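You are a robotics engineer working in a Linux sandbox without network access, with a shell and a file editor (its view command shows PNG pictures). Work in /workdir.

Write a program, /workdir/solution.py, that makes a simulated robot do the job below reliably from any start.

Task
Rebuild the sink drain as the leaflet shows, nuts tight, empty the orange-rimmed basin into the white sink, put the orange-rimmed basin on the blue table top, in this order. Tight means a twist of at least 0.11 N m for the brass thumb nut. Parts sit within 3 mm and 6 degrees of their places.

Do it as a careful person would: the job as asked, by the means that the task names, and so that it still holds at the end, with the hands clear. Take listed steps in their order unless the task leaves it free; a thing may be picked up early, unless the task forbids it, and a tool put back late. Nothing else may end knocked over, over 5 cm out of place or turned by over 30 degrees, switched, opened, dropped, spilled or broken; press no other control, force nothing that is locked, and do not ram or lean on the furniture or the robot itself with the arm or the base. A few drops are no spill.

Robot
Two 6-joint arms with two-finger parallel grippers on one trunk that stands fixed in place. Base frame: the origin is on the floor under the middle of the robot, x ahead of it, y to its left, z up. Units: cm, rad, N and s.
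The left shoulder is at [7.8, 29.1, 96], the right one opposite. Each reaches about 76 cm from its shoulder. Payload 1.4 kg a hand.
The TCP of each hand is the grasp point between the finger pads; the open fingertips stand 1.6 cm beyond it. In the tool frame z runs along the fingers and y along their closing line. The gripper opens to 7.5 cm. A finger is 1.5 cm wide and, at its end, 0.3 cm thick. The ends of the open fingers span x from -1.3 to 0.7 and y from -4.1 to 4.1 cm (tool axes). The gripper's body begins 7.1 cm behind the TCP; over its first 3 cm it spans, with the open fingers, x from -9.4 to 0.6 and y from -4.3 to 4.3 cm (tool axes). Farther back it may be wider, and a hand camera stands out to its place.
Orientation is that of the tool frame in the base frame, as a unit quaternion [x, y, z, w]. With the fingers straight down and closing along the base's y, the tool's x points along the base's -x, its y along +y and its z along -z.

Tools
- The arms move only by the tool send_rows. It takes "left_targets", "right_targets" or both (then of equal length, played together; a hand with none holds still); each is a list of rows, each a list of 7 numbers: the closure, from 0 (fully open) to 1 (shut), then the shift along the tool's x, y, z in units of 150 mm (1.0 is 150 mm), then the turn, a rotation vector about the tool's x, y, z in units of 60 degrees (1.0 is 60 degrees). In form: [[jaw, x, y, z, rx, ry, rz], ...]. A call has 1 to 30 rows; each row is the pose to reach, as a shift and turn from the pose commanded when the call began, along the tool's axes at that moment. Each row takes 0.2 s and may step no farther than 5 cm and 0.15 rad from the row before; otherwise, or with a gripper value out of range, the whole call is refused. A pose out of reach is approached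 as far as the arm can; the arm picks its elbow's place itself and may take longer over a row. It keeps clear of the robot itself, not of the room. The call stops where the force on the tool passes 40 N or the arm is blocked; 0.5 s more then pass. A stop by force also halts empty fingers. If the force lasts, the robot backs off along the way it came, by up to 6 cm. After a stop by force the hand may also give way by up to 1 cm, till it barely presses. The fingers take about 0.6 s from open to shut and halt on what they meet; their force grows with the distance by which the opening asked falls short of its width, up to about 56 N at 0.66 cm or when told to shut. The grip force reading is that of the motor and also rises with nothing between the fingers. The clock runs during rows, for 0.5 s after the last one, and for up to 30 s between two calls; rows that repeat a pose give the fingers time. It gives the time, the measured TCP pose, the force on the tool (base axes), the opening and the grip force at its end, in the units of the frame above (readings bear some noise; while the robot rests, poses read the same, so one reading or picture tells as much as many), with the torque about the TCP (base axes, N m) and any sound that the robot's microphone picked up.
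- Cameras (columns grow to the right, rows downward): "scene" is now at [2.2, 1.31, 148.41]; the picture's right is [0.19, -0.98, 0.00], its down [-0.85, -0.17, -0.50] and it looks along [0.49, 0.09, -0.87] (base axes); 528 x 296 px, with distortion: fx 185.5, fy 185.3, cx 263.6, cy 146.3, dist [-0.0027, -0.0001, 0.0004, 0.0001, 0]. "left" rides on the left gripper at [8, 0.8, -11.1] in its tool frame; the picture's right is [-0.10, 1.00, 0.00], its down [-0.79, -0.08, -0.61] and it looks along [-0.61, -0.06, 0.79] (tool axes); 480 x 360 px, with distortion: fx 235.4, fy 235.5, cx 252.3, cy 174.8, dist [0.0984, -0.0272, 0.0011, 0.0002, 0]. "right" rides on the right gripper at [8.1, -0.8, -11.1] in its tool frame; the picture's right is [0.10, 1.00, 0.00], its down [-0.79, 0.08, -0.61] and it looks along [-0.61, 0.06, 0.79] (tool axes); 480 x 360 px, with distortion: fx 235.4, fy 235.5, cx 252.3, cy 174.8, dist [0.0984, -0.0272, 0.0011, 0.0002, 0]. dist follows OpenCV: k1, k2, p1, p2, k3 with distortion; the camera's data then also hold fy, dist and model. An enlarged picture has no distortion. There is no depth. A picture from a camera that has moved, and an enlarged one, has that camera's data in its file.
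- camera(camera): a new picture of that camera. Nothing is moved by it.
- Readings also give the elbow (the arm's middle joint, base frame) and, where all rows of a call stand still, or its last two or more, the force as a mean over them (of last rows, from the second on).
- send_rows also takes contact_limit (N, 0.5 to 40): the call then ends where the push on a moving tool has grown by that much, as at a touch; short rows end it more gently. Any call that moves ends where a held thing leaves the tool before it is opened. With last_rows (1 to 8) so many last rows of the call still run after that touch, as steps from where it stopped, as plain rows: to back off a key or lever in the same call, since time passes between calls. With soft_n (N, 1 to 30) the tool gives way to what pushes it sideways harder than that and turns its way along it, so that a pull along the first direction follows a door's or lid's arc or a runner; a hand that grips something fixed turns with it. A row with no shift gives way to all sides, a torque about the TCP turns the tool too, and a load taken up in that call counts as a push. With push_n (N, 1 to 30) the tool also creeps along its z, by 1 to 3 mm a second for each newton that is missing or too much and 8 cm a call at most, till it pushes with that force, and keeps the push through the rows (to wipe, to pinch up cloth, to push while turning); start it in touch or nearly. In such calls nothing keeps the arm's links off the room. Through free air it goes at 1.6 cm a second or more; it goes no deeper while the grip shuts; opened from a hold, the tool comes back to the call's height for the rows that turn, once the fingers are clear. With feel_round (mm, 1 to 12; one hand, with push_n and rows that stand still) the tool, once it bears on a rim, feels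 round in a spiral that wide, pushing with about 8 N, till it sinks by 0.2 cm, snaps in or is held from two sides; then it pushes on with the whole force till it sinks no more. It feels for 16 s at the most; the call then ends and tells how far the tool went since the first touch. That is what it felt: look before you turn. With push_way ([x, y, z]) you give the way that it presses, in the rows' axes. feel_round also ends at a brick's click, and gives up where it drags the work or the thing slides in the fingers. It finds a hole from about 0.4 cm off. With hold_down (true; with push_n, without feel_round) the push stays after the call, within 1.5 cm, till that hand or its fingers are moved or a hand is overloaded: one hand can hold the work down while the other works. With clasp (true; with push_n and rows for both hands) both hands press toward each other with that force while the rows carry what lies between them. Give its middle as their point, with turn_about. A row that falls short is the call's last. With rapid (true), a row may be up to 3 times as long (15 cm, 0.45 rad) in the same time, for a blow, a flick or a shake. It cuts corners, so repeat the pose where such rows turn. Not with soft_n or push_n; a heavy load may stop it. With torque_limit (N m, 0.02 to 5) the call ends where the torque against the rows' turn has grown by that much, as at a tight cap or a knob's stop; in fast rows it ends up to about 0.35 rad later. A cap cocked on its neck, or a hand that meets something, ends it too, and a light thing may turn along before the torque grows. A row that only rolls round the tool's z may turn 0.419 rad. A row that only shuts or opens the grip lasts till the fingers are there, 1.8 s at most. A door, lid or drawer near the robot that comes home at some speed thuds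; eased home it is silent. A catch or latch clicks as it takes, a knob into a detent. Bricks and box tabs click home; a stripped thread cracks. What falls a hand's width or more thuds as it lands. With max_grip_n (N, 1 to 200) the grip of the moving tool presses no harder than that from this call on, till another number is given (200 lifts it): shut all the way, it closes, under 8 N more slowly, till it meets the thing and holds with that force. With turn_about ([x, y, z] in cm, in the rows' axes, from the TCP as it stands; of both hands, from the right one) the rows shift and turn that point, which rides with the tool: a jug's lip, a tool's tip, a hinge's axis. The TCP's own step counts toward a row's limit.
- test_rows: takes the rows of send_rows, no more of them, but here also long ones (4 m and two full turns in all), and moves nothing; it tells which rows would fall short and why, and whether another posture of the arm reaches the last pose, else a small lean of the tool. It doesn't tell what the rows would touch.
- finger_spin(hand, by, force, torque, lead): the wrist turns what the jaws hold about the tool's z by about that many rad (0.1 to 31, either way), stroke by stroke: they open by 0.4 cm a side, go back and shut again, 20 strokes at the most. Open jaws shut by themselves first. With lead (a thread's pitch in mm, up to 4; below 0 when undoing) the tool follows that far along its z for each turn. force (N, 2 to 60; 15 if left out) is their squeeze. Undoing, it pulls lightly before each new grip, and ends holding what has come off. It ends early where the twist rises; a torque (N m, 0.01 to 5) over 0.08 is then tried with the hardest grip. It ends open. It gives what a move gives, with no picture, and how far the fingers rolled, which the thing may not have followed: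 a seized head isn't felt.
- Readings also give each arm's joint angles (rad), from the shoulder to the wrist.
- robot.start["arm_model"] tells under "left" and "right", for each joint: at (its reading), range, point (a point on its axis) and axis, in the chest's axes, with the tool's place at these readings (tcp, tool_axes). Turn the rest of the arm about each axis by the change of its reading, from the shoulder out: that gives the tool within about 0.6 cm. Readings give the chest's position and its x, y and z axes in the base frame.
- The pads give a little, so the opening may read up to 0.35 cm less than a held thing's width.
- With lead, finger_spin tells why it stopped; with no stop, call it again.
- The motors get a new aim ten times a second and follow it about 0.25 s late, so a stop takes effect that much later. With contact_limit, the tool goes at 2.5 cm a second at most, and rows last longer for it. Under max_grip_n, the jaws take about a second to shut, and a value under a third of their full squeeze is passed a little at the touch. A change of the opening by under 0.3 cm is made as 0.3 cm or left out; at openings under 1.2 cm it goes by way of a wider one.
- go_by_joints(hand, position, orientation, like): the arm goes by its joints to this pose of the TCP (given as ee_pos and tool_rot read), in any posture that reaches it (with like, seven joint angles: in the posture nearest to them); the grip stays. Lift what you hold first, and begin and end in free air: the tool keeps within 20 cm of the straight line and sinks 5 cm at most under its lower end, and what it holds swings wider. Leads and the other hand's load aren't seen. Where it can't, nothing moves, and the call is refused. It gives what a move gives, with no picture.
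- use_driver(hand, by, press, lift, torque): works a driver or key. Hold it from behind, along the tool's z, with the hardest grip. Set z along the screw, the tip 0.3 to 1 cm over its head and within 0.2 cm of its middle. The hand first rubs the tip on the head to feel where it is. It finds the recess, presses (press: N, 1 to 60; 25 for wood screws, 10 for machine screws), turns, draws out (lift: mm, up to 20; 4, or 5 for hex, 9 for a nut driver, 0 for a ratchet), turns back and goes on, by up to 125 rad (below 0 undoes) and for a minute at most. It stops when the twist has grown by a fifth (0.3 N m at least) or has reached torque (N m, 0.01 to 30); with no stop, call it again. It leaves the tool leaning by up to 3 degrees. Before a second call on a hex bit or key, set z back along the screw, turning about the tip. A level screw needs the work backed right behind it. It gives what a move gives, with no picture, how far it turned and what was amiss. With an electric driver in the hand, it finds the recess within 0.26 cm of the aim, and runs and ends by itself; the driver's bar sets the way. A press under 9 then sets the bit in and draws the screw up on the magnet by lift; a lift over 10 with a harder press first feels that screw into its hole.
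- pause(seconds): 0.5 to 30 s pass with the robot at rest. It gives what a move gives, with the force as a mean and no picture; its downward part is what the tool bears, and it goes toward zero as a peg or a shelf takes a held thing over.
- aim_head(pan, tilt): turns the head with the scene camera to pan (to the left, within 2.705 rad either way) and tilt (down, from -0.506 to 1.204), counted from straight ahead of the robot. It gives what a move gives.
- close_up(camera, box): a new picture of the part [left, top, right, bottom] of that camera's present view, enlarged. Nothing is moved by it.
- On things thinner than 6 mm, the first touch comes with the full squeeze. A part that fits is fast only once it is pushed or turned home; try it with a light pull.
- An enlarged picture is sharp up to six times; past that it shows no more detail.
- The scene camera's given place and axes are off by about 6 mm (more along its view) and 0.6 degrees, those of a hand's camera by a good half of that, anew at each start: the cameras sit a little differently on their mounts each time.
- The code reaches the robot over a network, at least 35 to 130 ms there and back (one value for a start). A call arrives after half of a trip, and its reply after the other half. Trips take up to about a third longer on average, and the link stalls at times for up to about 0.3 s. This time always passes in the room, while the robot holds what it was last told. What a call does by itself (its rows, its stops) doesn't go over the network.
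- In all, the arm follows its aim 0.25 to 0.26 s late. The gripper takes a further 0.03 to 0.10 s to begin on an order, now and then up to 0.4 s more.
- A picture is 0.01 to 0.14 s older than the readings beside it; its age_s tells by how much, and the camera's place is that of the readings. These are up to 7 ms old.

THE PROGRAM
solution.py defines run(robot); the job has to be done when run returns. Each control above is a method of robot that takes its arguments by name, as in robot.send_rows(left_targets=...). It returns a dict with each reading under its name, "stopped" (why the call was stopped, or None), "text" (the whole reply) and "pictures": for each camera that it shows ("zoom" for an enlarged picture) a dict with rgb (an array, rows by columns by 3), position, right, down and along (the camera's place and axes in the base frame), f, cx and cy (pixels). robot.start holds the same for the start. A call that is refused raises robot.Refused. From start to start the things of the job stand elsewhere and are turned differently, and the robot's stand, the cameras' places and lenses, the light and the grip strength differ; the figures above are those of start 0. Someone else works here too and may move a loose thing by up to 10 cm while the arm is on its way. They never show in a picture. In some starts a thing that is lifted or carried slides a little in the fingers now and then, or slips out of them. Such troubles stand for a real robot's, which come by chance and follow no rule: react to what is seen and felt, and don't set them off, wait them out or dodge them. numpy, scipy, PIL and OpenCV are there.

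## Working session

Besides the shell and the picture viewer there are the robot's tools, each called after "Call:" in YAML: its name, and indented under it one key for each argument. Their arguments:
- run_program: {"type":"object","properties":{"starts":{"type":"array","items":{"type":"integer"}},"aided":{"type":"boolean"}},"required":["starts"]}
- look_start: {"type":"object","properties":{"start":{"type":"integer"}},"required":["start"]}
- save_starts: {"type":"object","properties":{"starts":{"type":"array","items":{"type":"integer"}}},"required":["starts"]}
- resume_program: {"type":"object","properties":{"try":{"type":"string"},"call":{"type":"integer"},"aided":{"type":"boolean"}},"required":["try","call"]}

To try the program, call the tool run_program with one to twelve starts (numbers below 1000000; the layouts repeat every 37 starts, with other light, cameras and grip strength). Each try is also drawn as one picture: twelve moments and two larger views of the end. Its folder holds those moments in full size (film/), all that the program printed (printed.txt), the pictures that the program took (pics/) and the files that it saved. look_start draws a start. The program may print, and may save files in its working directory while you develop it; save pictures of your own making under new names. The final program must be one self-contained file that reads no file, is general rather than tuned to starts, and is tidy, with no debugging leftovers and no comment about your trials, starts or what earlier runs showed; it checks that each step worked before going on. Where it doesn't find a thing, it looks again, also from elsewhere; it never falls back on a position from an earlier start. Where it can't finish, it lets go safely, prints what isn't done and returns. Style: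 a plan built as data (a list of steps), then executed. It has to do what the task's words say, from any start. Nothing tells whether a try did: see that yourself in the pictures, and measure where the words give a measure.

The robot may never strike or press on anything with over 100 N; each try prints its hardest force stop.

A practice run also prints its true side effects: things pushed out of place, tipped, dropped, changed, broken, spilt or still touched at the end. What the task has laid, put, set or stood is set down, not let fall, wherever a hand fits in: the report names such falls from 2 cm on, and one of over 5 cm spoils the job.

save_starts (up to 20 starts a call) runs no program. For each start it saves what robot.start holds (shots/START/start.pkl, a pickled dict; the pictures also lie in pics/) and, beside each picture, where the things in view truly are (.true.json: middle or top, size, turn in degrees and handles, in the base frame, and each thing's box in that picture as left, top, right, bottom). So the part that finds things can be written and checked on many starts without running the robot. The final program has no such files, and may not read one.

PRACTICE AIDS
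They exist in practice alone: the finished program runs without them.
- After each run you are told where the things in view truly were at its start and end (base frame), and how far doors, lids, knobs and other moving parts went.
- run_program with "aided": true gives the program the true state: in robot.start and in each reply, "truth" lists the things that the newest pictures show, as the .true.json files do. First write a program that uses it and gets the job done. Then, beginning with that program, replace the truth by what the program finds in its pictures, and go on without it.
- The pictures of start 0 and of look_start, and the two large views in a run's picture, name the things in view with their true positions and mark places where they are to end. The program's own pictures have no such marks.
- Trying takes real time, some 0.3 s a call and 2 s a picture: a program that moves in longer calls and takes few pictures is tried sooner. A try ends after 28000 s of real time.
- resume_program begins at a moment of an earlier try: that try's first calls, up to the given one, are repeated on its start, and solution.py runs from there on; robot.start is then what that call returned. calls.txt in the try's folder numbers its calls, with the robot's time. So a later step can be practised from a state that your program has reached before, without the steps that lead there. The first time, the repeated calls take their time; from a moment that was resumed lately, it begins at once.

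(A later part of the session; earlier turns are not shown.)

```bash
cd /workdir/dev; cat src/a_base.py
```

```text
"""Rebuild a sink drain from its loose parts, then empty a basin into the sink.

Lengths are in cm and angles in rad, in the robot's base frame.  The arms do not stand where they
are read to, so each is first calibrated on the drain with its own camera, and every grip and fit
is aimed by matching the known circles of the parts to the edges in that camera's pictures.
"""
from dataclasses import dataclass
from functools import lru_cache

import cv2
import numpy as np
from scipy.optimize import least_squares
from scipy.spatial import ConvexHull
from scipy.spatial.transform import Rotation

# ------------------------------------------------------------------ the workplace

TABLE_Z = 74.0
RIM_Z = 74.4
FLOOR_Z = 67.0                          # of the sink, level with the drain's flange
SINK_INNER = np.array([19.3, 15.2])     # half sizes about the drain
SINK_OUTER = np.array([21.3, 17.2])
TABLE_FRONT, TABLE_BACK, TABLE_SIDE = 24.0, 45.0, 64.0      # the top's edges, from the drain
TAP = np.array([15.0, -6.0, 27.0])      # the spout's end, from the drain
FLANGE_RADIUS = 5.6
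BORE = [(4.82, 0.0), (3.05, -0.6), (2.6, -2.85)]        # radius and height of the drain's steps
CUP_MOUTH = (1.76, -3.7)                # the same of the seated trap cup's rim
MIDDLE = np.zeros(3)                    # places in the drain, from its middle
STUDS = np.array([[0.0, 3.9, 0.0], [0.0, -3.9, 0.0]])
STUD_TOP = 1.05
BALL_RADIUS = 1.08
BASIN_RADIUS, BASIN_HEIGHT = 16.0, 11.6
UP = np.array([0.0, 0.0, 1.0])


@dataclass(frozen=True)
class Part:
    """A part's size, how it is gripped and where it belongs.  Heights are those of its foot."""
    radius: float
    height: float
    entry: float        # over the sink's floor, where it begins to go in
    seat: float         # over the sink's floor, in the finished drain
    drop: float         # how far above its seat it may be let go, where the fingers get no deeper
    ends: float         # how far above its foot the fingers end
    touch: float        # how far above their ends they touch it
    free_gap: float
    grip_gap: float     # wider than the free gap for a part that is gripped from inside
    back: float = 0.0   # how far it is gripped from the fingers' middle toward their lower corner
    press: float = 0.0  # how much lower the fingers are sent, so that they bear on the ground

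    @property
    def hollow(self):
        return self.grip_gap > self.free_gap


PARTS = {
    "cup": Part(2.25, 4.0, -0.3, -7.7, 1.5, 3.0, 1.0, 0.6, 2.45),
    "fallen cup": Part(2.25, 4.0, 0.0, 0.0, 0.0, 2.0, 0.9, 6.2, 3.7),
    "ball": Part(1.1, 2.2, -0.3, -7.3, 4.3, 0.85, 0.25, 3.6, 1.6),
    "ring": Part(2.9, 0.8, -0.3, -2.85, 0.8, 0.36, 0.44, 1.6, 4.3, press=0.35),
    "funnel": Part(2.9, 3.4, -0.3, -4.75, 2.4, 3.0, 0.2, 6.6, 5.3, back=0.25),
    "sieve": Part(2.9, 1.5, -0.3, -2.35, 1.8, 1.1, 0.2, 6.6, 5.3, back=0.25),
    "grate": Part(4.7, 2.2, STUD_TOP, -0.5, 0.2, 1.0, 0.5, 3.0, 0.6),
    "nut": Part(0.9, 1.4, STUD_TOP, 0.3, 0.2, 0.6, 0.35, 3.2, 1.15),
}


class Trouble(Exception):
    """A step did not work out."""


# ------------------------------------------------------------------ geometry

def rot_x(a):
    c, s = np.cos(a), np.sin(a)
    return np.array([[1, 0, 0], [0, c, -s], [0, s, c]])


def rot_y(a):
    c, s = np.cos(a), np.sin(a)
    return np.array([[c, 0, s], [0, 1, 0], [-s, 0, c]])


def rot_z(a):
    c, s = np.cos(a), np.sin(a)
    return np.array([[c, -s, 0], [s, c, 0], [0, 0, 1]])


def turn(vector):
    return cv2.Rodrigues(np.asarray(vector, float))[0]


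def turn_of(matrix):
    return Rotation.from_matrix(matrix).as_rotvec()


def norm(v):
    return float(np.linalg.norm(v))


def unit(v):
    return np.asarray(v, float) / np.linalg.norm(v, axis=-1, keepdims=True)


def wrap(angle, period=2 * np.pi):
    return (angle + period / 2) % period - period / 2


def ramp(x, zero, one):
    return np.clip((x - zero) / (one - zero), 0, 1)


def swing(a, b):
    """The smallest rotation that takes direction a to direction b."""
    axis = np.cross(a, b)
    return turn(axis / max(norm(axis), 1e-12) * np.arctan2(norm(axis), a @ b))


def circle(radius, z=0.0, n=48):
    a = np.arange(n) * 2 * np.pi / n
    return np.c_[radius * np.cos(a), radius * np.sin(a), np.full(n, z)]


def drum(place, radius, height, n=12):
    """Points round the foot and the top of an upright cylinder."""
    return place + np.vstack([circle(radius, 0, n), circle(radius, height, n)])


def level_distance(points, place):
    return np.linalg.norm((np.asarray(points) - place)[..., :2], axis=-1)


class Pose:
    """A place p and axes R."""

    def __init__(self, p=(0, 0, 0), R=None):
        self.p = np.array(p, float)
        self.R = np.eye(3) if R is None else np.array(R, float)

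    def __matmul__(self, other):
        return Pose(self.p + self.R @ other.p, self.R @ other.R)

    def __call__(self, points):
        return np.asarray(points, float) @ self.R.T + self.p

    def inverse(self):
        return Pose(-self.R.T @ self.p, self.R.T)

    def shifted(self, by):
        return Pose(self.p + by, self.R)

    def turned(self, R, about):
        return Pose(about + R @ (self.p - about), R @ self.R)

    def steps_to(self, other, length, angle):
        """Even steps to another pose, none longer or turning more than given."""
        shift, rotation = other.p - self.p, turn_of(other.R @ self.R.T)
        count = int(max(norm(shift) / length, norm(rotation) / angle)) + 1
        shares = np.arange(1, count) / count
        return [Pose(self.p + shift * share, turn(rotation * share) @ self.R) for share in shares] + [other]

    @property
    def axis(self):
        return self.R[:, 2]

    @property
    def tilt(self):
        return float(np.arccos(np.clip(self.R[2, 2], -1, 1)))

    @property
    def yaw(self):
        return float(np.arctan2(self.R[1, 0], self.R[0, 0]))

    def with_yaw(self, yaw):
        return Pose(self.p, swing(UP, self.axis) @ rot_z(yaw))


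# ------------------------------------------------------------------ kinematics

SIDE = {"left": 1, "right": -1}
JOINT_LOW = np.array([-2.583, -1.536, 0.035, -1.536, 0.035, -2.059])
JOINT_HIGH = np.array([3.019, 2.059, 3.054, 1.536, 3.107, 2.059])
JOINT_GIVE = np.array([1 / 80] * 3 + [1 / 10] * 3)      # rad for each N m
SHOULDER_OUT = 2.0
UPPER_ARM = 26.4
FOREARM = np.array([24.5, 0.0, 6.0])
WRIST_LINK = 7.4
WRIST_TO_TCP = np.array([-4.4, 0.0, -16.63])
FINGERS_DOWN = np.diag([-1.0, 1.0, -1.0])
STRAIGHT_ELBOW = np.arctan2(FOREARM[2], FOREARM[0])


def arm_root(side):
    return np.array([6.0, 30.0 * side, 96.0])


def chain(side, q):
    """The joints' places and axes, and the tool's pose, at joint angles q."""
    R = rot_z(-side * q[0])
    points = [arm_root(side)]
    points.append(points[-1] + SHOULDER_OUT * R[:, 0])
    points.append(points[-1] + R @ rot_y(q[1]) @ (UPPER_ARM * UP))
    points.append(points[-1] + R @ rot_y(q[1] + q[2] - np.pi / 2) @ FOREARM)
    axes = [-side * UP, R[:, 1], R[:, 1], R[:, 1]]
    R = R @ rot_y(q[1] + q[2] + q[3] - np.pi)
    points += [points[-1] - WRIST_LINK * R[:, 2]] * 2
    axes.append(side * R[:, 0])
    R = R @ rot_x(side * (q[4] - np.pi / 2))
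    axes.append(side * R[:, 2])
    R = R @ rot_z(side * q[5])
    return np.array(points), np.array(axes), Pose(points[-1] + R @ WRIST_TO_TCP, R @ FINGERS_DOWN)


def wrist_points(side, q):
    """The middles of the wrist's motors."""
    points, axes, _ = chain(side, q)
    return np.array([points[3], points[4], points[4] + 5.0 * side * axes[4]])


def forward(side, q):
    return chain(side, q)[2]


def inverse(side, pose):
    """The joint angles that give the tool this pose, or None."""
    R = pose.R @ FINGERS_DOWN
    wrist = pose.p - R @ WRIST_TO_TCP - arm_root(side)
    heading = np.arctan2(wrist[1], wrist[0])
    R = rot_z(-heading) @ R
    pitch, roll, spin = np.arctan2(R[0, 2], R[2, 2]), np.arcsin(np.clip(-R[1, 2], -1, 1)), np.arctan2(R[1, 0], R[1, 1])
    out = np.hypot(wrist[0], wrist[1]) - SHOULDER_OUT + WRIST_LINK * np.sin(pitch)
    up = wrist[2] + WRIST_LINK * np.cos(pitch)
    fore = norm(FOREARM)
    cosine = (out ** 2 + up ** 2 - UPPER_ARM ** 2 - fore ** 2) / (2 * UPPER_ARM * fore)
    if abs(cosine) > 1:
        return None
    bend = np.arccos(cosine)
    shoulder = np.arctan2(out, up) - np.arctan2(fore * np.sin(bend), UPPER_ARM + fore * cosine)
    elbow = bend + STRAIGHT_ELBOW
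    return np.array([-side * heading, shoulder, elbow, pitch + np.pi - shoulder - elbow,
                     side * roll + np.pi / 2, side * spin])


def joint_room(q):
    """How far the joints are from their ends and the elbow from being straight."""
    if q is None:
        return -1.0
    return float(min((q - JOINT_LOW).min(), (JOINT_HIGH - q).min(), 0.5 * (q[2] - STRAIGHT_ELBOW - 0.15)))


def weight_moments(side, q):
    """Roughly what the arm's own weight loads each joint with, in N m."""
    points, axes, tool = chain(side, q)
    places = np.array([points[1], (points[1] + points[2]) / 2, (points[2] + points[3]) / 2, points[3], points[4],
                       (2 * points[4] + tool.p) / 3])
    masses = np.array([0.0, 1.4, 1.0, 0.45, 0.4, 0.8])
    beyond = np.cumsum(masses[::-1])[::-1]
    lever = np.cumsum((masses[:, None] * places)[::-1], 0)[::-1] - beyond[:, None] * points
    return 0.098 * (lever[:, 0] * axes[:, 1] - lever[:, 1] * axes[:, 0])


def hand_axes(heading, lean):
    """Fingers down, closing across the heading, their tips leaning along it."""
    return rot_z(heading) @ rot_y(-lean) @ FINGERS_DOWN


def heading_of(pose):
    return float(np.arctan2(-pose.R[0, 1], pose.R[1, 1]))


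# ------------------------------------------------------------------ the gripper's shape

FULL_GAP = 7.5
TIP = np.array([0.0, 0.0, 1.6])         # middle of the fingers' ends, in the tool frame
FINGER_SECTIONS = [(1.6, -0.65, 0.7, 0.3), (0.1, -2.05, 0.71, 0.5), (-0.9, -2.95, 0.72, 0.72),
                   (-3.4, -5.3, 0.78, 1.6), (-6.7, -9.5, 0.85, 2.4)]        # z, x from, x to, thickness


def finger_corners(gap, which):
    return np.array([[x, which * (gap / 2 + t), z] for z, x0, x1, thick in FINGER_SECTIONS
                     for x in (x0, x1) for t in (0, thick)])


@lru_cache(None)
def hand_solids(gap):
    """The fingers and the gripper's body as convex solids: rows of planes, in the tool frame."""
    body = [[x, y, z] for x in (-9.6, 0.9) for y in (-6.5, 6.5) for z in (-6.7, -16.0)]
    solids = [np.array(body)]
    for which in (-1, 1):
        corners = finger_corners(gap, which)
        solids += [corners[:12], corners[8:]]
    return [ConvexHull(s).equations for s in solids]


def hidden_by(solids, eye, points):
    """Which points are hidden from the eye by one of the convex solids."""
    hidden = np.zeros(len(points), bool)
    for planes in solids:
        start = planes[:, :3] @ eye + planes[:, 3] - 0.04
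        slope = (points - eye) @ planes[:, :3].T
        reach = -start / np.where(np.abs(slope) < 1e-9, 1e-9, slope)
        enter = np.where(slope < 0, reach, -np.inf).max(1)
        leave = np.where(slope >= 0, reach, np.inf).min(1)
        hidden |= (enter < leave) & (enter < 1) & (leave > 0)
    return hidden


def drum_solid(pose, radius, height):
    return ConvexHull(pose(drum(0.0, radius, height))).equations


@lru_cache(None)
def finger_points(gap):
    """Points along the fingers' edges, in the tool frame."""
    points = []
    for which in (-1, 1):
        corners = finger_corners(gap, which).reshape(-1, 4, 3)
        points += [a + share * (b - a) for a, b in zip(corners, corners[1:]) for share in (0, 0.2, 0.4, 0.6, 0.8)]
    return np.vstack(points)


BODY_POINTS = np.array([[x, y, z] for x in (-9.6, -4.4, 0.9) for y in (-6.5, -3, 0, 3, 6.5) for z in (-6.7, -9.5)]
                       + [[8 + x, y, z - 11.1] for x, z in ((1.5, 0), (-1.5, 0), (0, 1.4)) for y in (-2.1, 0, 2.1)])
HAND_POINTS = np.vstack([finger_points(4.0)[::3], BODY_POINTS])
CHEST = np.array([16.2, 43.1, 85.7])    # front, side and top of the beam that carries the arms


def body_clearance(pose):
    """How far the hand keeps from the robot's chest and shoulders."""
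    points = pose(HAND_POINTS)
    shoulder = arm_root(np.sign(pose.p[1]))
    return float(min((np.abs(points) - CHEST).max(1).min(),
                     np.maximum(level_distance(points, shoulder) - 5.5, points[:, 2] - 101.0).min()))


def past_chest(eye, point):
    """How far a point lies beyond what the chest hides from an eye."""
    if eye[0] > CHEST[0] or abs(eye[1] + point[1]) / 2 > CHEST[1] + 3:
        return 9.0
    return float(point[0] - CHEST[0] - (CHEST[0] - eye[0]) * (CHEST[2] - point[2]) / max(eye[2] - CHEST[2], 0.5))


def finger_middle(lean, height):
    """How far the middle of a leaning finger lies ahead of its end, at a height above that end."""
    c, s = np.cos(lean), np.sin(lean)
    back = -(0.7 + s * height) / c
    front = 0.65 * c + (0.93 * c - s) * max(0.0, height - 0.65 * s) / (c + 0.93 * s)
    return (back + front) / 2


def grip_pose(kind, heading, lean):
    """The tool's pose on an upright part, from that part's foot."""
    part = PARTS[kind]
    ends = max(part.ends + 2.4 * max(0.0, part.touch - 0.5) * max(0.0, -lean), 0.12 + 0.7 * abs(np.sin(lean)))
    ahead = -finger_middle(lean, max(0.1, part.touch + part.ends - ends))
    return Pose(ahead * rot_z(heading)[:, 0] + ends * UP, hand_axes(heading, lean)) @ Pose(-TIP - (part.back, 0, 0))
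```

```bash
cd /workdir/dev; cat src/c_hand.py src/d_site.py
```

```text
# ------------------------------------------------------------------ an arm with its hand and camera

class Hand:
    """Moves one arm in true coordinates, and learns how these differ from its readings."""

    # joint zeros, shift of the whole arm, give under weight, camera's shift and turn
    SPREAD = np.r_[0.03, 0.03, 0.03, 0.06, 0.06, 0.08, [2.0] * 3, 0.002, 0.003, 0.01, 0.01, [0.4] * 3, [0.006] * 3]

    def __init__(self, link, name):
        self.link, self.name, self.side = link, name, SIDE[name]
        self.errors = np.zeros(len(self.SPREAD))
        self.mount = self.reading().inverse() @ View(link.first["pictures"][name]).read
        self.white = None
        self.sightings = []
        self.tip_in_camera = None
        self.closure = float(np.clip(1 - self.gap / FULL_GAP, 0, 1))
        self.load = self.held = None            # what it holds, and that thing's pose in the tool frame
        self.failed = []                        # poses at which the work on the present part went wrong
        self.command = self.aim = self.reading()
        self.goal = self.pose()
        self.lag = np.zeros(3)                  # added to the commanded place, to make up for friction

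    # ---- readings and the model

    def reading(self):
        last = self.link.last
        return Pose(last[self.name + "_ee_pos"], Rotation.from_quat(last[self.name + "_tool_rot"]).as_matrix())

    @property
    def gap(self):
        return float(self.link.last[self.name + "_finger_gap"])

    def joints(self):
        return np.delete(np.array(self.link.last[self.name + "_joint angles"], float), 2)

    def joints_at(self, reading):
        """Joint angles for a pose near the present one, also where the elbow is nearly straight."""
        q = self.joints()
        for _ in range(4):
            points, axes, pose = chain(self.side, q)
            jacobian = np.vstack([np.cross(axes, pose.p - points).T, 20 * axes.T])
            miss = np.r_[reading.p - pose.p, 20 * turn_of(reading.R @ pose.R.T)]
            q = q + np.linalg.solve(jacobian.T @ jacobian + 0.01 * np.eye(6), jacobian.T @ miss)
        return q

    def joint_errors(self, moments, errors):
        return errors[:6] + np.r_[0, errors[9:13] * moments[1:5], 0]

    def true_pose(self, q, errors=None, moments=None):
        errors = self.errors if errors is None else errors
        moments = weight_moments(self.side, q) if moments is None else moments
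        return forward(self.side, q + self.joint_errors(moments, errors)).shifted(errors[6:9])

    def true_mount(self, errors=None):
        errors = self.errors if errors is None else errors
        return Pose(self.mount.p + errors[13:16], turn(errors[16:19]) @ self.mount.R)

    def pose(self):
        return self.true_pose(self.joints_at(self.reading()))

    def joints_for(self, pose):
        q = inverse(self.side, pose.shifted(-self.errors[6:9]))
        return None if q is None else q - self.joint_errors(weight_moments(self.side, q), self.errors)

    def room(self, pose):
        """Above 0 where the arm can take the pose; about 0.3 is ample."""
        q = self.joints_for(pose)
        room = joint_room(q)
        if room < -0.1 or pose.p[0] > 38:
            return room
        return min(room, (body_clearance(forward(self.side, q)) - 0.5) / 10)

    def bearing(self, point):
        """The heading from the arm's root to a point."""
        x, y, _ = point - arm_root(self.side)
        return float(np.arctan2(y, x))

    # ---- pictures and calibration

    def look(self, around=None):
        """A picture of the hand's camera; enlarged round some points, if given."""
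        if around is None:
            view = View(self.link.picture(self.name), self.white)
        else:
            whole = View(self.link.first["pictures"][self.name])
            whole.camera = self.pose() @ self.true_mount()
            view = View(self.link.picture(self.name, whole.box_round(around, 4.0)), self.white)
        view.joints = self.joints_at(view.read @ self.mount.inverse())
        view.solids = hand_solids(round(self.gap, 1))
        view.tool = self.true_pose(view.joints)
        view.camera = view.tool @ self.true_mount()
        return view

    def find_tips(self):
        """Measure where the fingers' ends are for the camera, from two openings.  True if these agree."""
        seen = []
        for gap in (2.0, FULL_GAP):
            self.set_gap(gap, rows=3)
            view = self.look(self.pose()([[0.7, y, z] for y in (-4.8, 4.8) for z in (3.5, -1.0)]))
            for which in (-1, 1):
                end = finger_corner(view, which, self.gap)
                if end is None:
                    return False
                seen.append((which, self.gap, (end - view.middle) / view.focal))

        def misses(x):
            ends = np.array([x[:3] + self.mount.R.T @ [0.7, which * (gap / 2 + x[3]), 0.0]
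                             for which, gap, _ in seen])
            slant = np.array([[0, which * gap / 2 * x[4]] for which, gap, _ in seen])
            return np.r_[(ends[:, :2] + slant - ends[:, 2:] * [ray for *_, ray in seen]).ravel(), (x[3] - 0.3) * 0.1]

        found = least_squares(misses, np.r_[self.mount.inverse()(TIP), 0.3, 0.0])
        if np.abs(found.fun).max() > 0.04 or norm(self.mount(found.x[:3]) - TIP) > 1.6:
            return False
        self.tip_in_camera = found.x[:3]
        return True

    def note(self, view, drain, studs):
        """Keep a sighting of the drain, with the direction of its studs if they were seen."""
        unmodelled = np.diag([0.12, 0.12, 0.12, 0.006, 0.006]) ** 2
        covariance = np.linalg.inv(drain.weight / 4 + np.diag([1e-3, 1e-3, 1e-3, 1.0, 1.0])) + unmodelled
        whiten = np.diag([0.0] * 5 + [0.0 if studs is None else 100.0])
        whiten[:5, :5] = np.linalg.inv(np.linalg.cholesky(covariance))
        seen = view.camera.inverse() @ drain.pose.with_yaw(0.0 if studs is None else studs - np.pi / 2)
        self.sightings.append((view.joints, weight_moments(self.side, view.joints), seen, whiten))

    def calibrate(self, drain):
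        """Fit the arm's errors to all sightings so far."""
        home = inverse(self.side, Pose([35.0, 15.0 * self.side, 85.0], FINGERS_DOWN))
        home_moments, home_place = weight_moments(self.side, home), forward(self.side, home).p

        def misses(x):
            errors = x * self.SPREAD
            mount = self.true_mount(errors)
            out = [x, (self.true_pose(home, errors, home_moments).p - home_place) / [1.6, 1.6, 0.6]]
            if self.tip_in_camera is not None:
                out.append((mount(self.tip_in_camera) - TIP) / 0.01)
            for q, moments, seen, whiten in self.sightings:
                thing = self.true_pose(q, errors, moments) @ mount @ seen
                out.append(whiten @ np.r_[thing.p - drain, -thing.axis[1], thing.axis[0], thing.yaw])
            return np.concatenate(out)

        self.errors = least_squares(misses, self.errors / self.SPREAD, loss="soft_l1", f_scale=2.0,
                                    max_nfev=15).x * self.SPREAD
        self.goal = self.pose()

    # ---- moving

    def send(self, readings, **options):
        """Send poses, given as they should read, to the arm.  True if none was cut short."""
        commands = [self.command]
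        for self.aim in readings:
            commands += commands[-1].steps_to(self.aim.shifted(self.lag), 4.8, 0.145)
        for first in range(1, len(commands), 30):
            steps = [self.command.inverse() @ command for command in commands[first:first + 30]]
            rows = [[self.closure] + np.r_[step.p / 15, turn_of(step.R) * 3 / np.pi].tolist() for step in steps]
            reply = self.link.call("send_rows", **{self.name + "_targets": rows}, **options)
            if reply["stopped"] or "out of reach" in reply["text"]:
                self.command = self.aim = self.reading()
                self.goal, self.lag = self.pose(), np.zeros(3)
                return False
            self.command = commands[first + len(steps) - 1]
        return True

    def reading_for(self, pose):
        q = self.joints_for(pose)
        if q is None:
            raise Trouble("a pose is out of the %s arm's reach" % self.name)
        return forward(self.side, q)

    def follow(self, poses, speed, rest=0, **options):
        """Go through true poses on straight lines, at speed cm/s."""
        readings = [self.aim]
        for pose in poses:
            readings += readings[-1].steps_to(self.reading_for(pose), 0.2 * speed, min(0.13, 0.015 * speed))
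        self.goal = poses[-1]
        return self.send(readings[1:] + readings[-1:] * rest, **options)

    def move(self, pose, speed=12.0, rest=0, **options):
        return self.follow([pose], speed, rest, **options)

    def way_to(self, pose):
        """The poses that the hand passes when all joints turn evenly to a pose."""
        start, end = self.joints_at(self.aim), self.joints_for(pose)
        if joint_room(end) < -0.05:
            raise Trouble("a pose is out of the %s arm's reach" % self.name)
        count = int(max(np.abs(end - start).max() / 0.08, norm(pose.p - self.goal.p) / 2.5)) + 1
        return [self.true_pose(start + (end - start) * k / count) for k in range(1, count)] + [pose]

    def creep(self, pose, point=TIP, gain=(0.5, 0.5, 0.5)):
        """A short step to a pose; what a point of the hand then falls short goes into the next command."""
        if not self.move(pose, 2.5):
            raise Trouble("the %s hand was stopped" % self.name)
        miss = pose(point) - self.pose()(point)
        self.lag += np.clip(miss, -0.6, 0.6) * gain
        return miss

    def ask_gap(self, gap):
        """Give the fingers a new opening with the next move."""
        self.closure = float(np.clip(1 - gap / FULL_GAP, 0, 1))

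    def set_gap(self, gap, rows=2, **options):
        self.ask_gap(gap)
        return self.send([self.aim] * rows, **options)

    def holds(self):
        """Whether something keeps the fingers from the opening that was asked for."""
        return self.load is not None and abs(self.gap - FULL_GAP * (1 - self.closure)) > 0.17


class Link:
    """The robot, with its latest readings."""

    def __init__(self, robot):
        self.robot, self.first, self.last = robot, robot.start, robot.start

    def call(self, control, **arguments):
        try:
            reply = getattr(self.robot, control)(**arguments)
        except self.robot.Refused as refusal:
            raise Trouble("%s was refused: %s" % (control, refusal)) from None
        if "left_ee_pos" in reply:
            self.last = reply
        return reply

    def picture(self, camera, box=None):
        if box is None:
            return self.call("camera", camera=camera)["pictures"][camera]
        return self.call("close_up", camera=camera, box=box)["pictures"]["zoom"]



# ------------------------------------------------------------------ the robot at the sink

class Site:
    """The robot, and what it has learnt about where things are."""

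    def __init__(self, robot):
        self.link = Link(robot)
        self.hands = {name: Hand(self.link, name) for name in SIDE}
        self.drain = self.white = self.leaflet = self.overview = None
        self.loose = []                 # (kind, foot) of the parts that stand about
        self.fitted = []                # kinds of the parts that are in the drain
        self.basin_way = []             # the poses that the basin has passed since it was gripped
        self.water = USUAL_WATER        # the weight of what it holds, in N

    def other(self, hand):
        return self.hands["right" if hand.name == "left" else "left"]

    # ---- keeping clear

    def in_sink(self, points):
        """How far points lie inside the sink's walls."""
        return (SINK_INNER - np.abs(np.asarray(points)[..., :2] - self.drain[:2])).min(-1)

    def before_leaflet(self, points):
        foot = np.full(len(points), self.drain[0] + SINK_OUTER[0] + 1.0)
        if self.leaflet is not None:
            line = np.polyval(self.leaflet, points[:, 1])
            foot = np.where(points[:, 1] > self.drain[1] + SINK_OUTER[1], line, np.maximum(line, foot))
        foot = np.where(points[:, 1] > self.drain[1], foot + 0.3 * (points[:, 2] - TABLE_Z), self.drain[0] + TABLE_BACK)
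        return foot - points[:, 0]

    def off_furniture(self, points):
        """How far points keep from the sink's walls and rim, and from the leaflet."""
        inside = self.in_sink(points)
        walls = np.max([inside, SINK_INNER[0] - SINK_OUTER[0] - inside, points[:, 2] - RIM_Z], 0)
        return float(np.minimum(walls, self.before_leaflet(points)).min())

    def off_tap(self, points):
        off = points - self.drain - TAP
        off = np.c_[np.minimum(off[:, 0], 0), off[:, 1], off[:, 2] - np.clip(off[:, 2], 0, 6)]
        return float(np.linalg.norm(off, axis=1).min())

    def off_ground(self, points):
        return float((points[:, 2] - np.where(self.in_sink(points) > 0, FLOOR_Z, TABLE_Z)).min())

    def off_parts(self, points, but=None):
        """How far points keep from the loose parts, but for the one at a given place."""
        return min((float(np.maximum(level_distance(points, foot) - PARTS[kind].radius,
                                     points[:, 2] - foot[2] - PARTS[kind].height).min())
                    for kind, foot in self.loose if but is None or level_distance(foot, but) > 1.0), default=9.0)

    def clearance(self, pose, gap, but=None):
        """How far the hand keeps from all that is known, the ground under its fingers aside."""
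        body = pose(BODY_POINTS)
        points = np.vstack([pose(finger_points(gap)), body])
        return min(self.off_furniture(points), self.off_ground(body), self.off_parts(points, but))

    def wrist_clearance(self, hand, pose):
        """How far the wrist and the gripper's body keep from the tap and the leaflet, at a pose within reach."""
        points = wrist_points(hand.side, hand.joints_for(pose)) + hand.errors[6:9]
        return min(self.off_tap(points) - 8.0, self.off_tap(pose(BODY_POINTS)) - 6.0,
                   self.before_leaflet(points).min() - 3.5)

    def bore_clearance(self, pose, gap):
        """How far the fingers keep from the drain's steps, and from its studs."""
        points = pose(finger_points(gap)) - self.drain
        steps = min(np.maximum(radius - level_distance(points, 0.0), points[:, 2] - z).min() for radius, z in BORE)
        studs = pose.inverse()(self.drain + STUDS + STUD_TOP * UP)
        return float(steps), min(float((studs @ s[:, :3].T + s[:, 3]).max(1).min()) for s in hand_solids(gap)) - 0.25

    def roof(self, points, margin):
        """The heights that points must keep on their way."""
        heights = np.where(self.in_sink(points) > 2.0, FLOOR_Z + 1.0, RIM_Z) + margin
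        for kind, foot in self.loose:
            near = level_distance(points, foot) < PARTS[kind].radius + 2.5
            heights[near] = np.maximum(heights[near], foot[2] + PARTS[kind].height + 3.0)
        heights[points[:, 1] < self.drain[1] - SINK_INNER[1] - 1] = TABLE_Z + BASIN_HEIGHT + 3.0
        at_chest = (np.abs(points[:, :2]) < CHEST[:2] + 2.0).all(1)
        heights[at_chest] = np.maximum(heights[at_chest], CHEST[2] + 2.0)
        return heights

    # ---- getting about

    def raised(self, hand, pose, height):
        """The pose with the fingers' ends at a height at least, drawn in as the arm's reach or the tap demands."""
        pose = pose.shifted(UP * max(0.0, height - pose(TIP)[2]))
        inward = -rot_z(hand.bearing(pose.p))[:, 0]
        ways = [(d, 0.0) for d in np.arange(0, 16, 0.25)] + [(d, a) for a in (0.1, 0.2, 0.3, 0.45) for d in (0, 3, 6)]
        choices = (pose.turned(turn(np.cross(UP, inward) * lean), pose(TIP)).shifted(d * inward) for d, lean in ways)
        return next((choice for choice in choices
                     if joint_room(hand.joints_for(choice)) > 0 and self.wrist_clearance(hand, choice) > 0), pose)

    def upright_way(self, hand, pose, heights):
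        count = int(abs(heights[1] - heights[0]) / 2) + 2
        return [self.raised(hand, pose, z) for z in np.linspace(*heights, count)[1:]]

    def rise(self, hand, height):
        if height > hand.goal(TIP)[2] + 0.05:
            hand.follow(self.upright_way(hand, hand.goal, (hand.goal(TIP)[2], height)), 8.0)

    def way_over(self, hand, pose):
        """Poses that lead to a pose over all that stands in between, no higher than they need."""
        shape, margin = HAND_POINTS, 5.0
        if hand.load is not None:
            part = PARTS[hand.load]
            shape, margin = np.vstack([shape, hand.held(drum(0.0, part.radius, part.height))]), 3.0
        poses = [hand.goal] + hand.way_to(pose)
        if len(poses) < 6 and level_distance(pose(TIP), hand.goal(TIP)) < 3:
            return poses[1:]
        needs = [p(TIP)[2] + (self.roof(p(shape), margin) - p(shape)[:, 2]).max() for p in poses]
        heights = [max(needs[max(0, k - 1):k + 2] + [p(TIP)[2]]) for k, p in enumerate(poses)]
        return (self.upright_way(hand, poses[0], (poses[0](TIP)[2], heights[0]))
                + [self.raised(hand, p, z) for p, z in zip(poses[1:], heights[1:])]
                + self.upright_way(hand, pose, (heights[-1], pose(TIP)[2])))

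    def travel(self, hand, pose, speed=14.0, alone=True):
        if alone:
            self.park(self.other(hand))
        hand.lag = np.zeros(3)
        for _ in range(3):
            arrived = hand.follow(self.way_over(hand, pose), speed)
            if hand.load is not None and not hand.holds():
                raise Trouble("the %s slipped out of the fingers" % hand.load)
            if arrived:
                return
            speed = 9.0
        raise Trouble("the %s arm did not get where it should" % hand.name)

    def park(self, hand):
        """Swing an arm aside, out of the head's view and the other arm's way."""
        heading = 1.15 * hand.side
        pose = Pose(arm_root(hand.side) + 24 * rot_z(heading)[:, 0] + 2 * UP, hand_axes(heading, 0.0))
        if norm(hand.goal.p - pose.p) < 3:
            return
        if self.drain is None:
            hand.follow(hand.way_to(pose), 20.0)
        else:
            self.travel(hand, pose, 20.0, alone=False)

    def view_pose(self, hand, point, heading, elevation, distance, above=0.25):
        """The hand's pose from which its camera sees a point, an angle above the picture's middle."""
        sight = rot_z(heading) @ [np.cos(elevation), 0, -np.sin(elevation)]
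        R = hand_axes(heading, np.pi / 2 - elevation + above - np.arccos(hand.mount.axis[2]))
        return Pose(point - distance * sight - R @ hand.mount.p, R)

    def go_to_see(self, hand, point, turned, elevation, distance):
        """Point the hand's camera at a point, as nearly in the given way as the arm can.  True if it can."""
        bearing = hand.bearing(point)
        choices = (self.view_pose(hand, point, bearing + turned * share, elevation - lower, distance + farther)
                   for share in (1, 0.75, 0.5, 0.25, 0) for lower in (0, 0.1, 0.2, -0.2, -0.4) for farther in (0, 3, 6))
        return self.go_to_first(hand, choices)

    def go_to_first(self, hand, poses):
        """Bring the hand to rest at the first of the poses that it can freely take.  True if there is one."""
        pose = next((p for p in poses if hand.room(p) > 0.08 and self.clearance(p, FULL_GAP) > 2.0
                     and self.wrist_clearance(hand, p) > 0.5), None)
        if pose is not None:
            self.travel(hand, pose)
            hand.move(pose, rest=2)
        return pose is not None

    def go_above(self, point):
        """Bring a hand's camera as steeply over a point as the arms allow.  Gives that hand."""
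        for elevations in ((1.4, 1.3), (1.25, 1.2, 1.15, 1.1)):
            for hand in sorted(self.hands.values(), key=lambda hand: norm(hand.goal.p - point)):
                choices = (self.view_pose(hand, point, hand.bearing(point) + turned, elevation, 23.0, 0.42)
                           for elevation in elevations for turned in (0, 0.5, -0.5, 1, -1, 1.4, -1.4))
                if self.go_to_first(hand, choices):
                    return hand
        raise Trouble("no hand can look straight down on the part")

    # ---- looking about

    def enlarged(self, points):
        """A picture of the head's camera, enlarged round some points."""
        if self.overview is None:
            self.overview = View(self.link.picture("scene"))
        return View(self.link.picture("scene", self.overview.box_round(points)), self.white)

    def head_view(self, xs, ys, zs):
        """An enlarged picture of a box, with both arms out of the way."""
        for hand in self.hands.values():
            self.park(hand)
        return self.enlarged([[x, y, z] for x in xs for y in ys for z in zs])

    def parts_in(self, view):
        """The loose parts that a picture shows on the table and on the sink's floor, as (kind, foot)."""
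        found, middle = [], self.drain[:2]
        table = grid(middle - (TABLE_FRONT + 1, SINK_OUTER[1] + 6), middle + (30, TABLE_SIDE), TABLE_Z, 0.25)
        floor = grid(middle - SINK_INNER - 4, middle + SINK_INNER + 4, FLOOR_Z, 0.25)
        through = floor + (view.camera.p - floor) * (RIM_Z - FLOOR_Z) / (view.camera.p[2] - FLOOR_Z)
        on_table = (self.in_sink(table) < 0.3) & (self.before_leaflet(table.reshape(-1, 3)) > 0).reshape(len(table), -1)
        on_floor = (self.in_sink(floor) > 0) & (self.in_sink(through) > 0) & (level_distance(floor, self.drain) > 7.0)
        zones = [(table, on_table), (floor, on_floor)]
        for kind in ("grate", "sieve", "funnel", "cup", "ring", "ball", "nut"):
            scores = [patch_scores(view, kind, places) * allowed for places, allowed in zones]
            for _ in range((2 if kind == "nut" else 1) - self.fitted.count(kind)):
                for other, foot in found:
                    for (places, _), score in zip(zones, scores):
                        score[level_distance(places, foot) < PARTS[other].radius + 0.9] = 0
                foot, score = max((best_patch(places, score) for (places, _), score in zip(zones, scores)),
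                                  key=lambda patch: patch[1])
                if score > 0.5:
                    found.append((kind, foot))
        return found

    def survey(self):
        """See where the loose parts are now."""
        view = self.head_view(self.drain[0] + np.array([-25, 27]), self.drain[1] + np.array([-18, 65]), [TABLE_Z])
        if self.leaflet is None:
            self.leaflet = find_leaflet(view, self.drain)
        self.loose = self.parts_in(view)

    def misses(self, kind):
        """Whether a part of this kind is neither fitted nor known to stand about."""
        return [other for other, _ in self.loose].count(kind) + self.fitted.count(kind) < (2 if kind == "nut" else 1)

    def search(self, kind):
        """Look for a part with the left hand's camera, where the head's may not see it."""
        hand = self.hands["left"]
        for x, y, z in ((-16, 26, TABLE_Z), (-14, 48, TABLE_Z), (8, 44, TABLE_Z), (8, 24, TABLE_Z), (-8, 0, FLOOR_Z)):
            if self.go_to_see(hand, np.r_[self.drain[:2] + (x, y), z], 0.6 * np.sign(x), 1.15, 30.0):
                seen = [(other, foot) for other, foot in self.parts_in(hand.look()) if other == kind]
                if seen:
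                    self.loose += seen
                    return


def find_drain(site):
    for pan, tilt in ((0.15, 1.0), (-0.2, 0.9), (0.5, 0.9)):
        site.link.call("aim_head", pan=pan, tilt=tilt)
        site.overview = None
        view = site.head_view((22, 68), (-28, 24), [FLOOR_Z])
        found = find_flange(view, (45.0, -2.0), 22.0)
        if found is not None:
            view.balance(found[1])
            flange = fit(view, "drain", Pose(found[0]), (0.6, 0.6, 0.02), 0.01)
            if flange.good():
                site.drain, site.white = np.r_[flange.pose.p[:2], FLOOR_Z], found[1]
                return site.survey()
    raise Trouble("the drain was not found")


def calibrate(site, name):
    """Look at the drain from several sides, and at the own fingers, to learn an arm's errors."""
    hand = site.hands[name]
    for way in ((0.0, 0.85, 28), (0.9, 0.95, 24), (-0.9, 0.95, 24), (0.0, 0.7, 19), (0.4, 0.7, 22), (-0.4, 0.8, 30)):
        if not site.go_to_see(hand, site.drain, *way):
            continue
        rough = not hand.sightings
        view = hand.look(site.drain + circle(13.0 if rough else 7.5))
        spot = find_flange(view, site.drain, 7.0 if rough else 4.0)
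        if spot is None:
            continue
        if hand.white is None:
            hand.white = spot[1]
            view.balance(hand.white)
        flange = fit(view, "drain", fit(view, "drain", Pose(spot[0]), 0.9, 0.05).pose, 0.9, 0.05)
        if not flange.good(0.7, 0.5):
            continue
        if hand.tip_in_camera is None:
            hand.find_tips()
        hand.note(view, flange, find_studs(view, flange.pose))
        hand.calibrate(site.drain)
        if len(hand.sightings) >= 4 and hand.tip_in_camera is not None:
            return
    if len(hand.sightings) < 2 or hand.tip_in_camera is None:
        raise Trouble("the %s arm could not be calibrated" % name)
```

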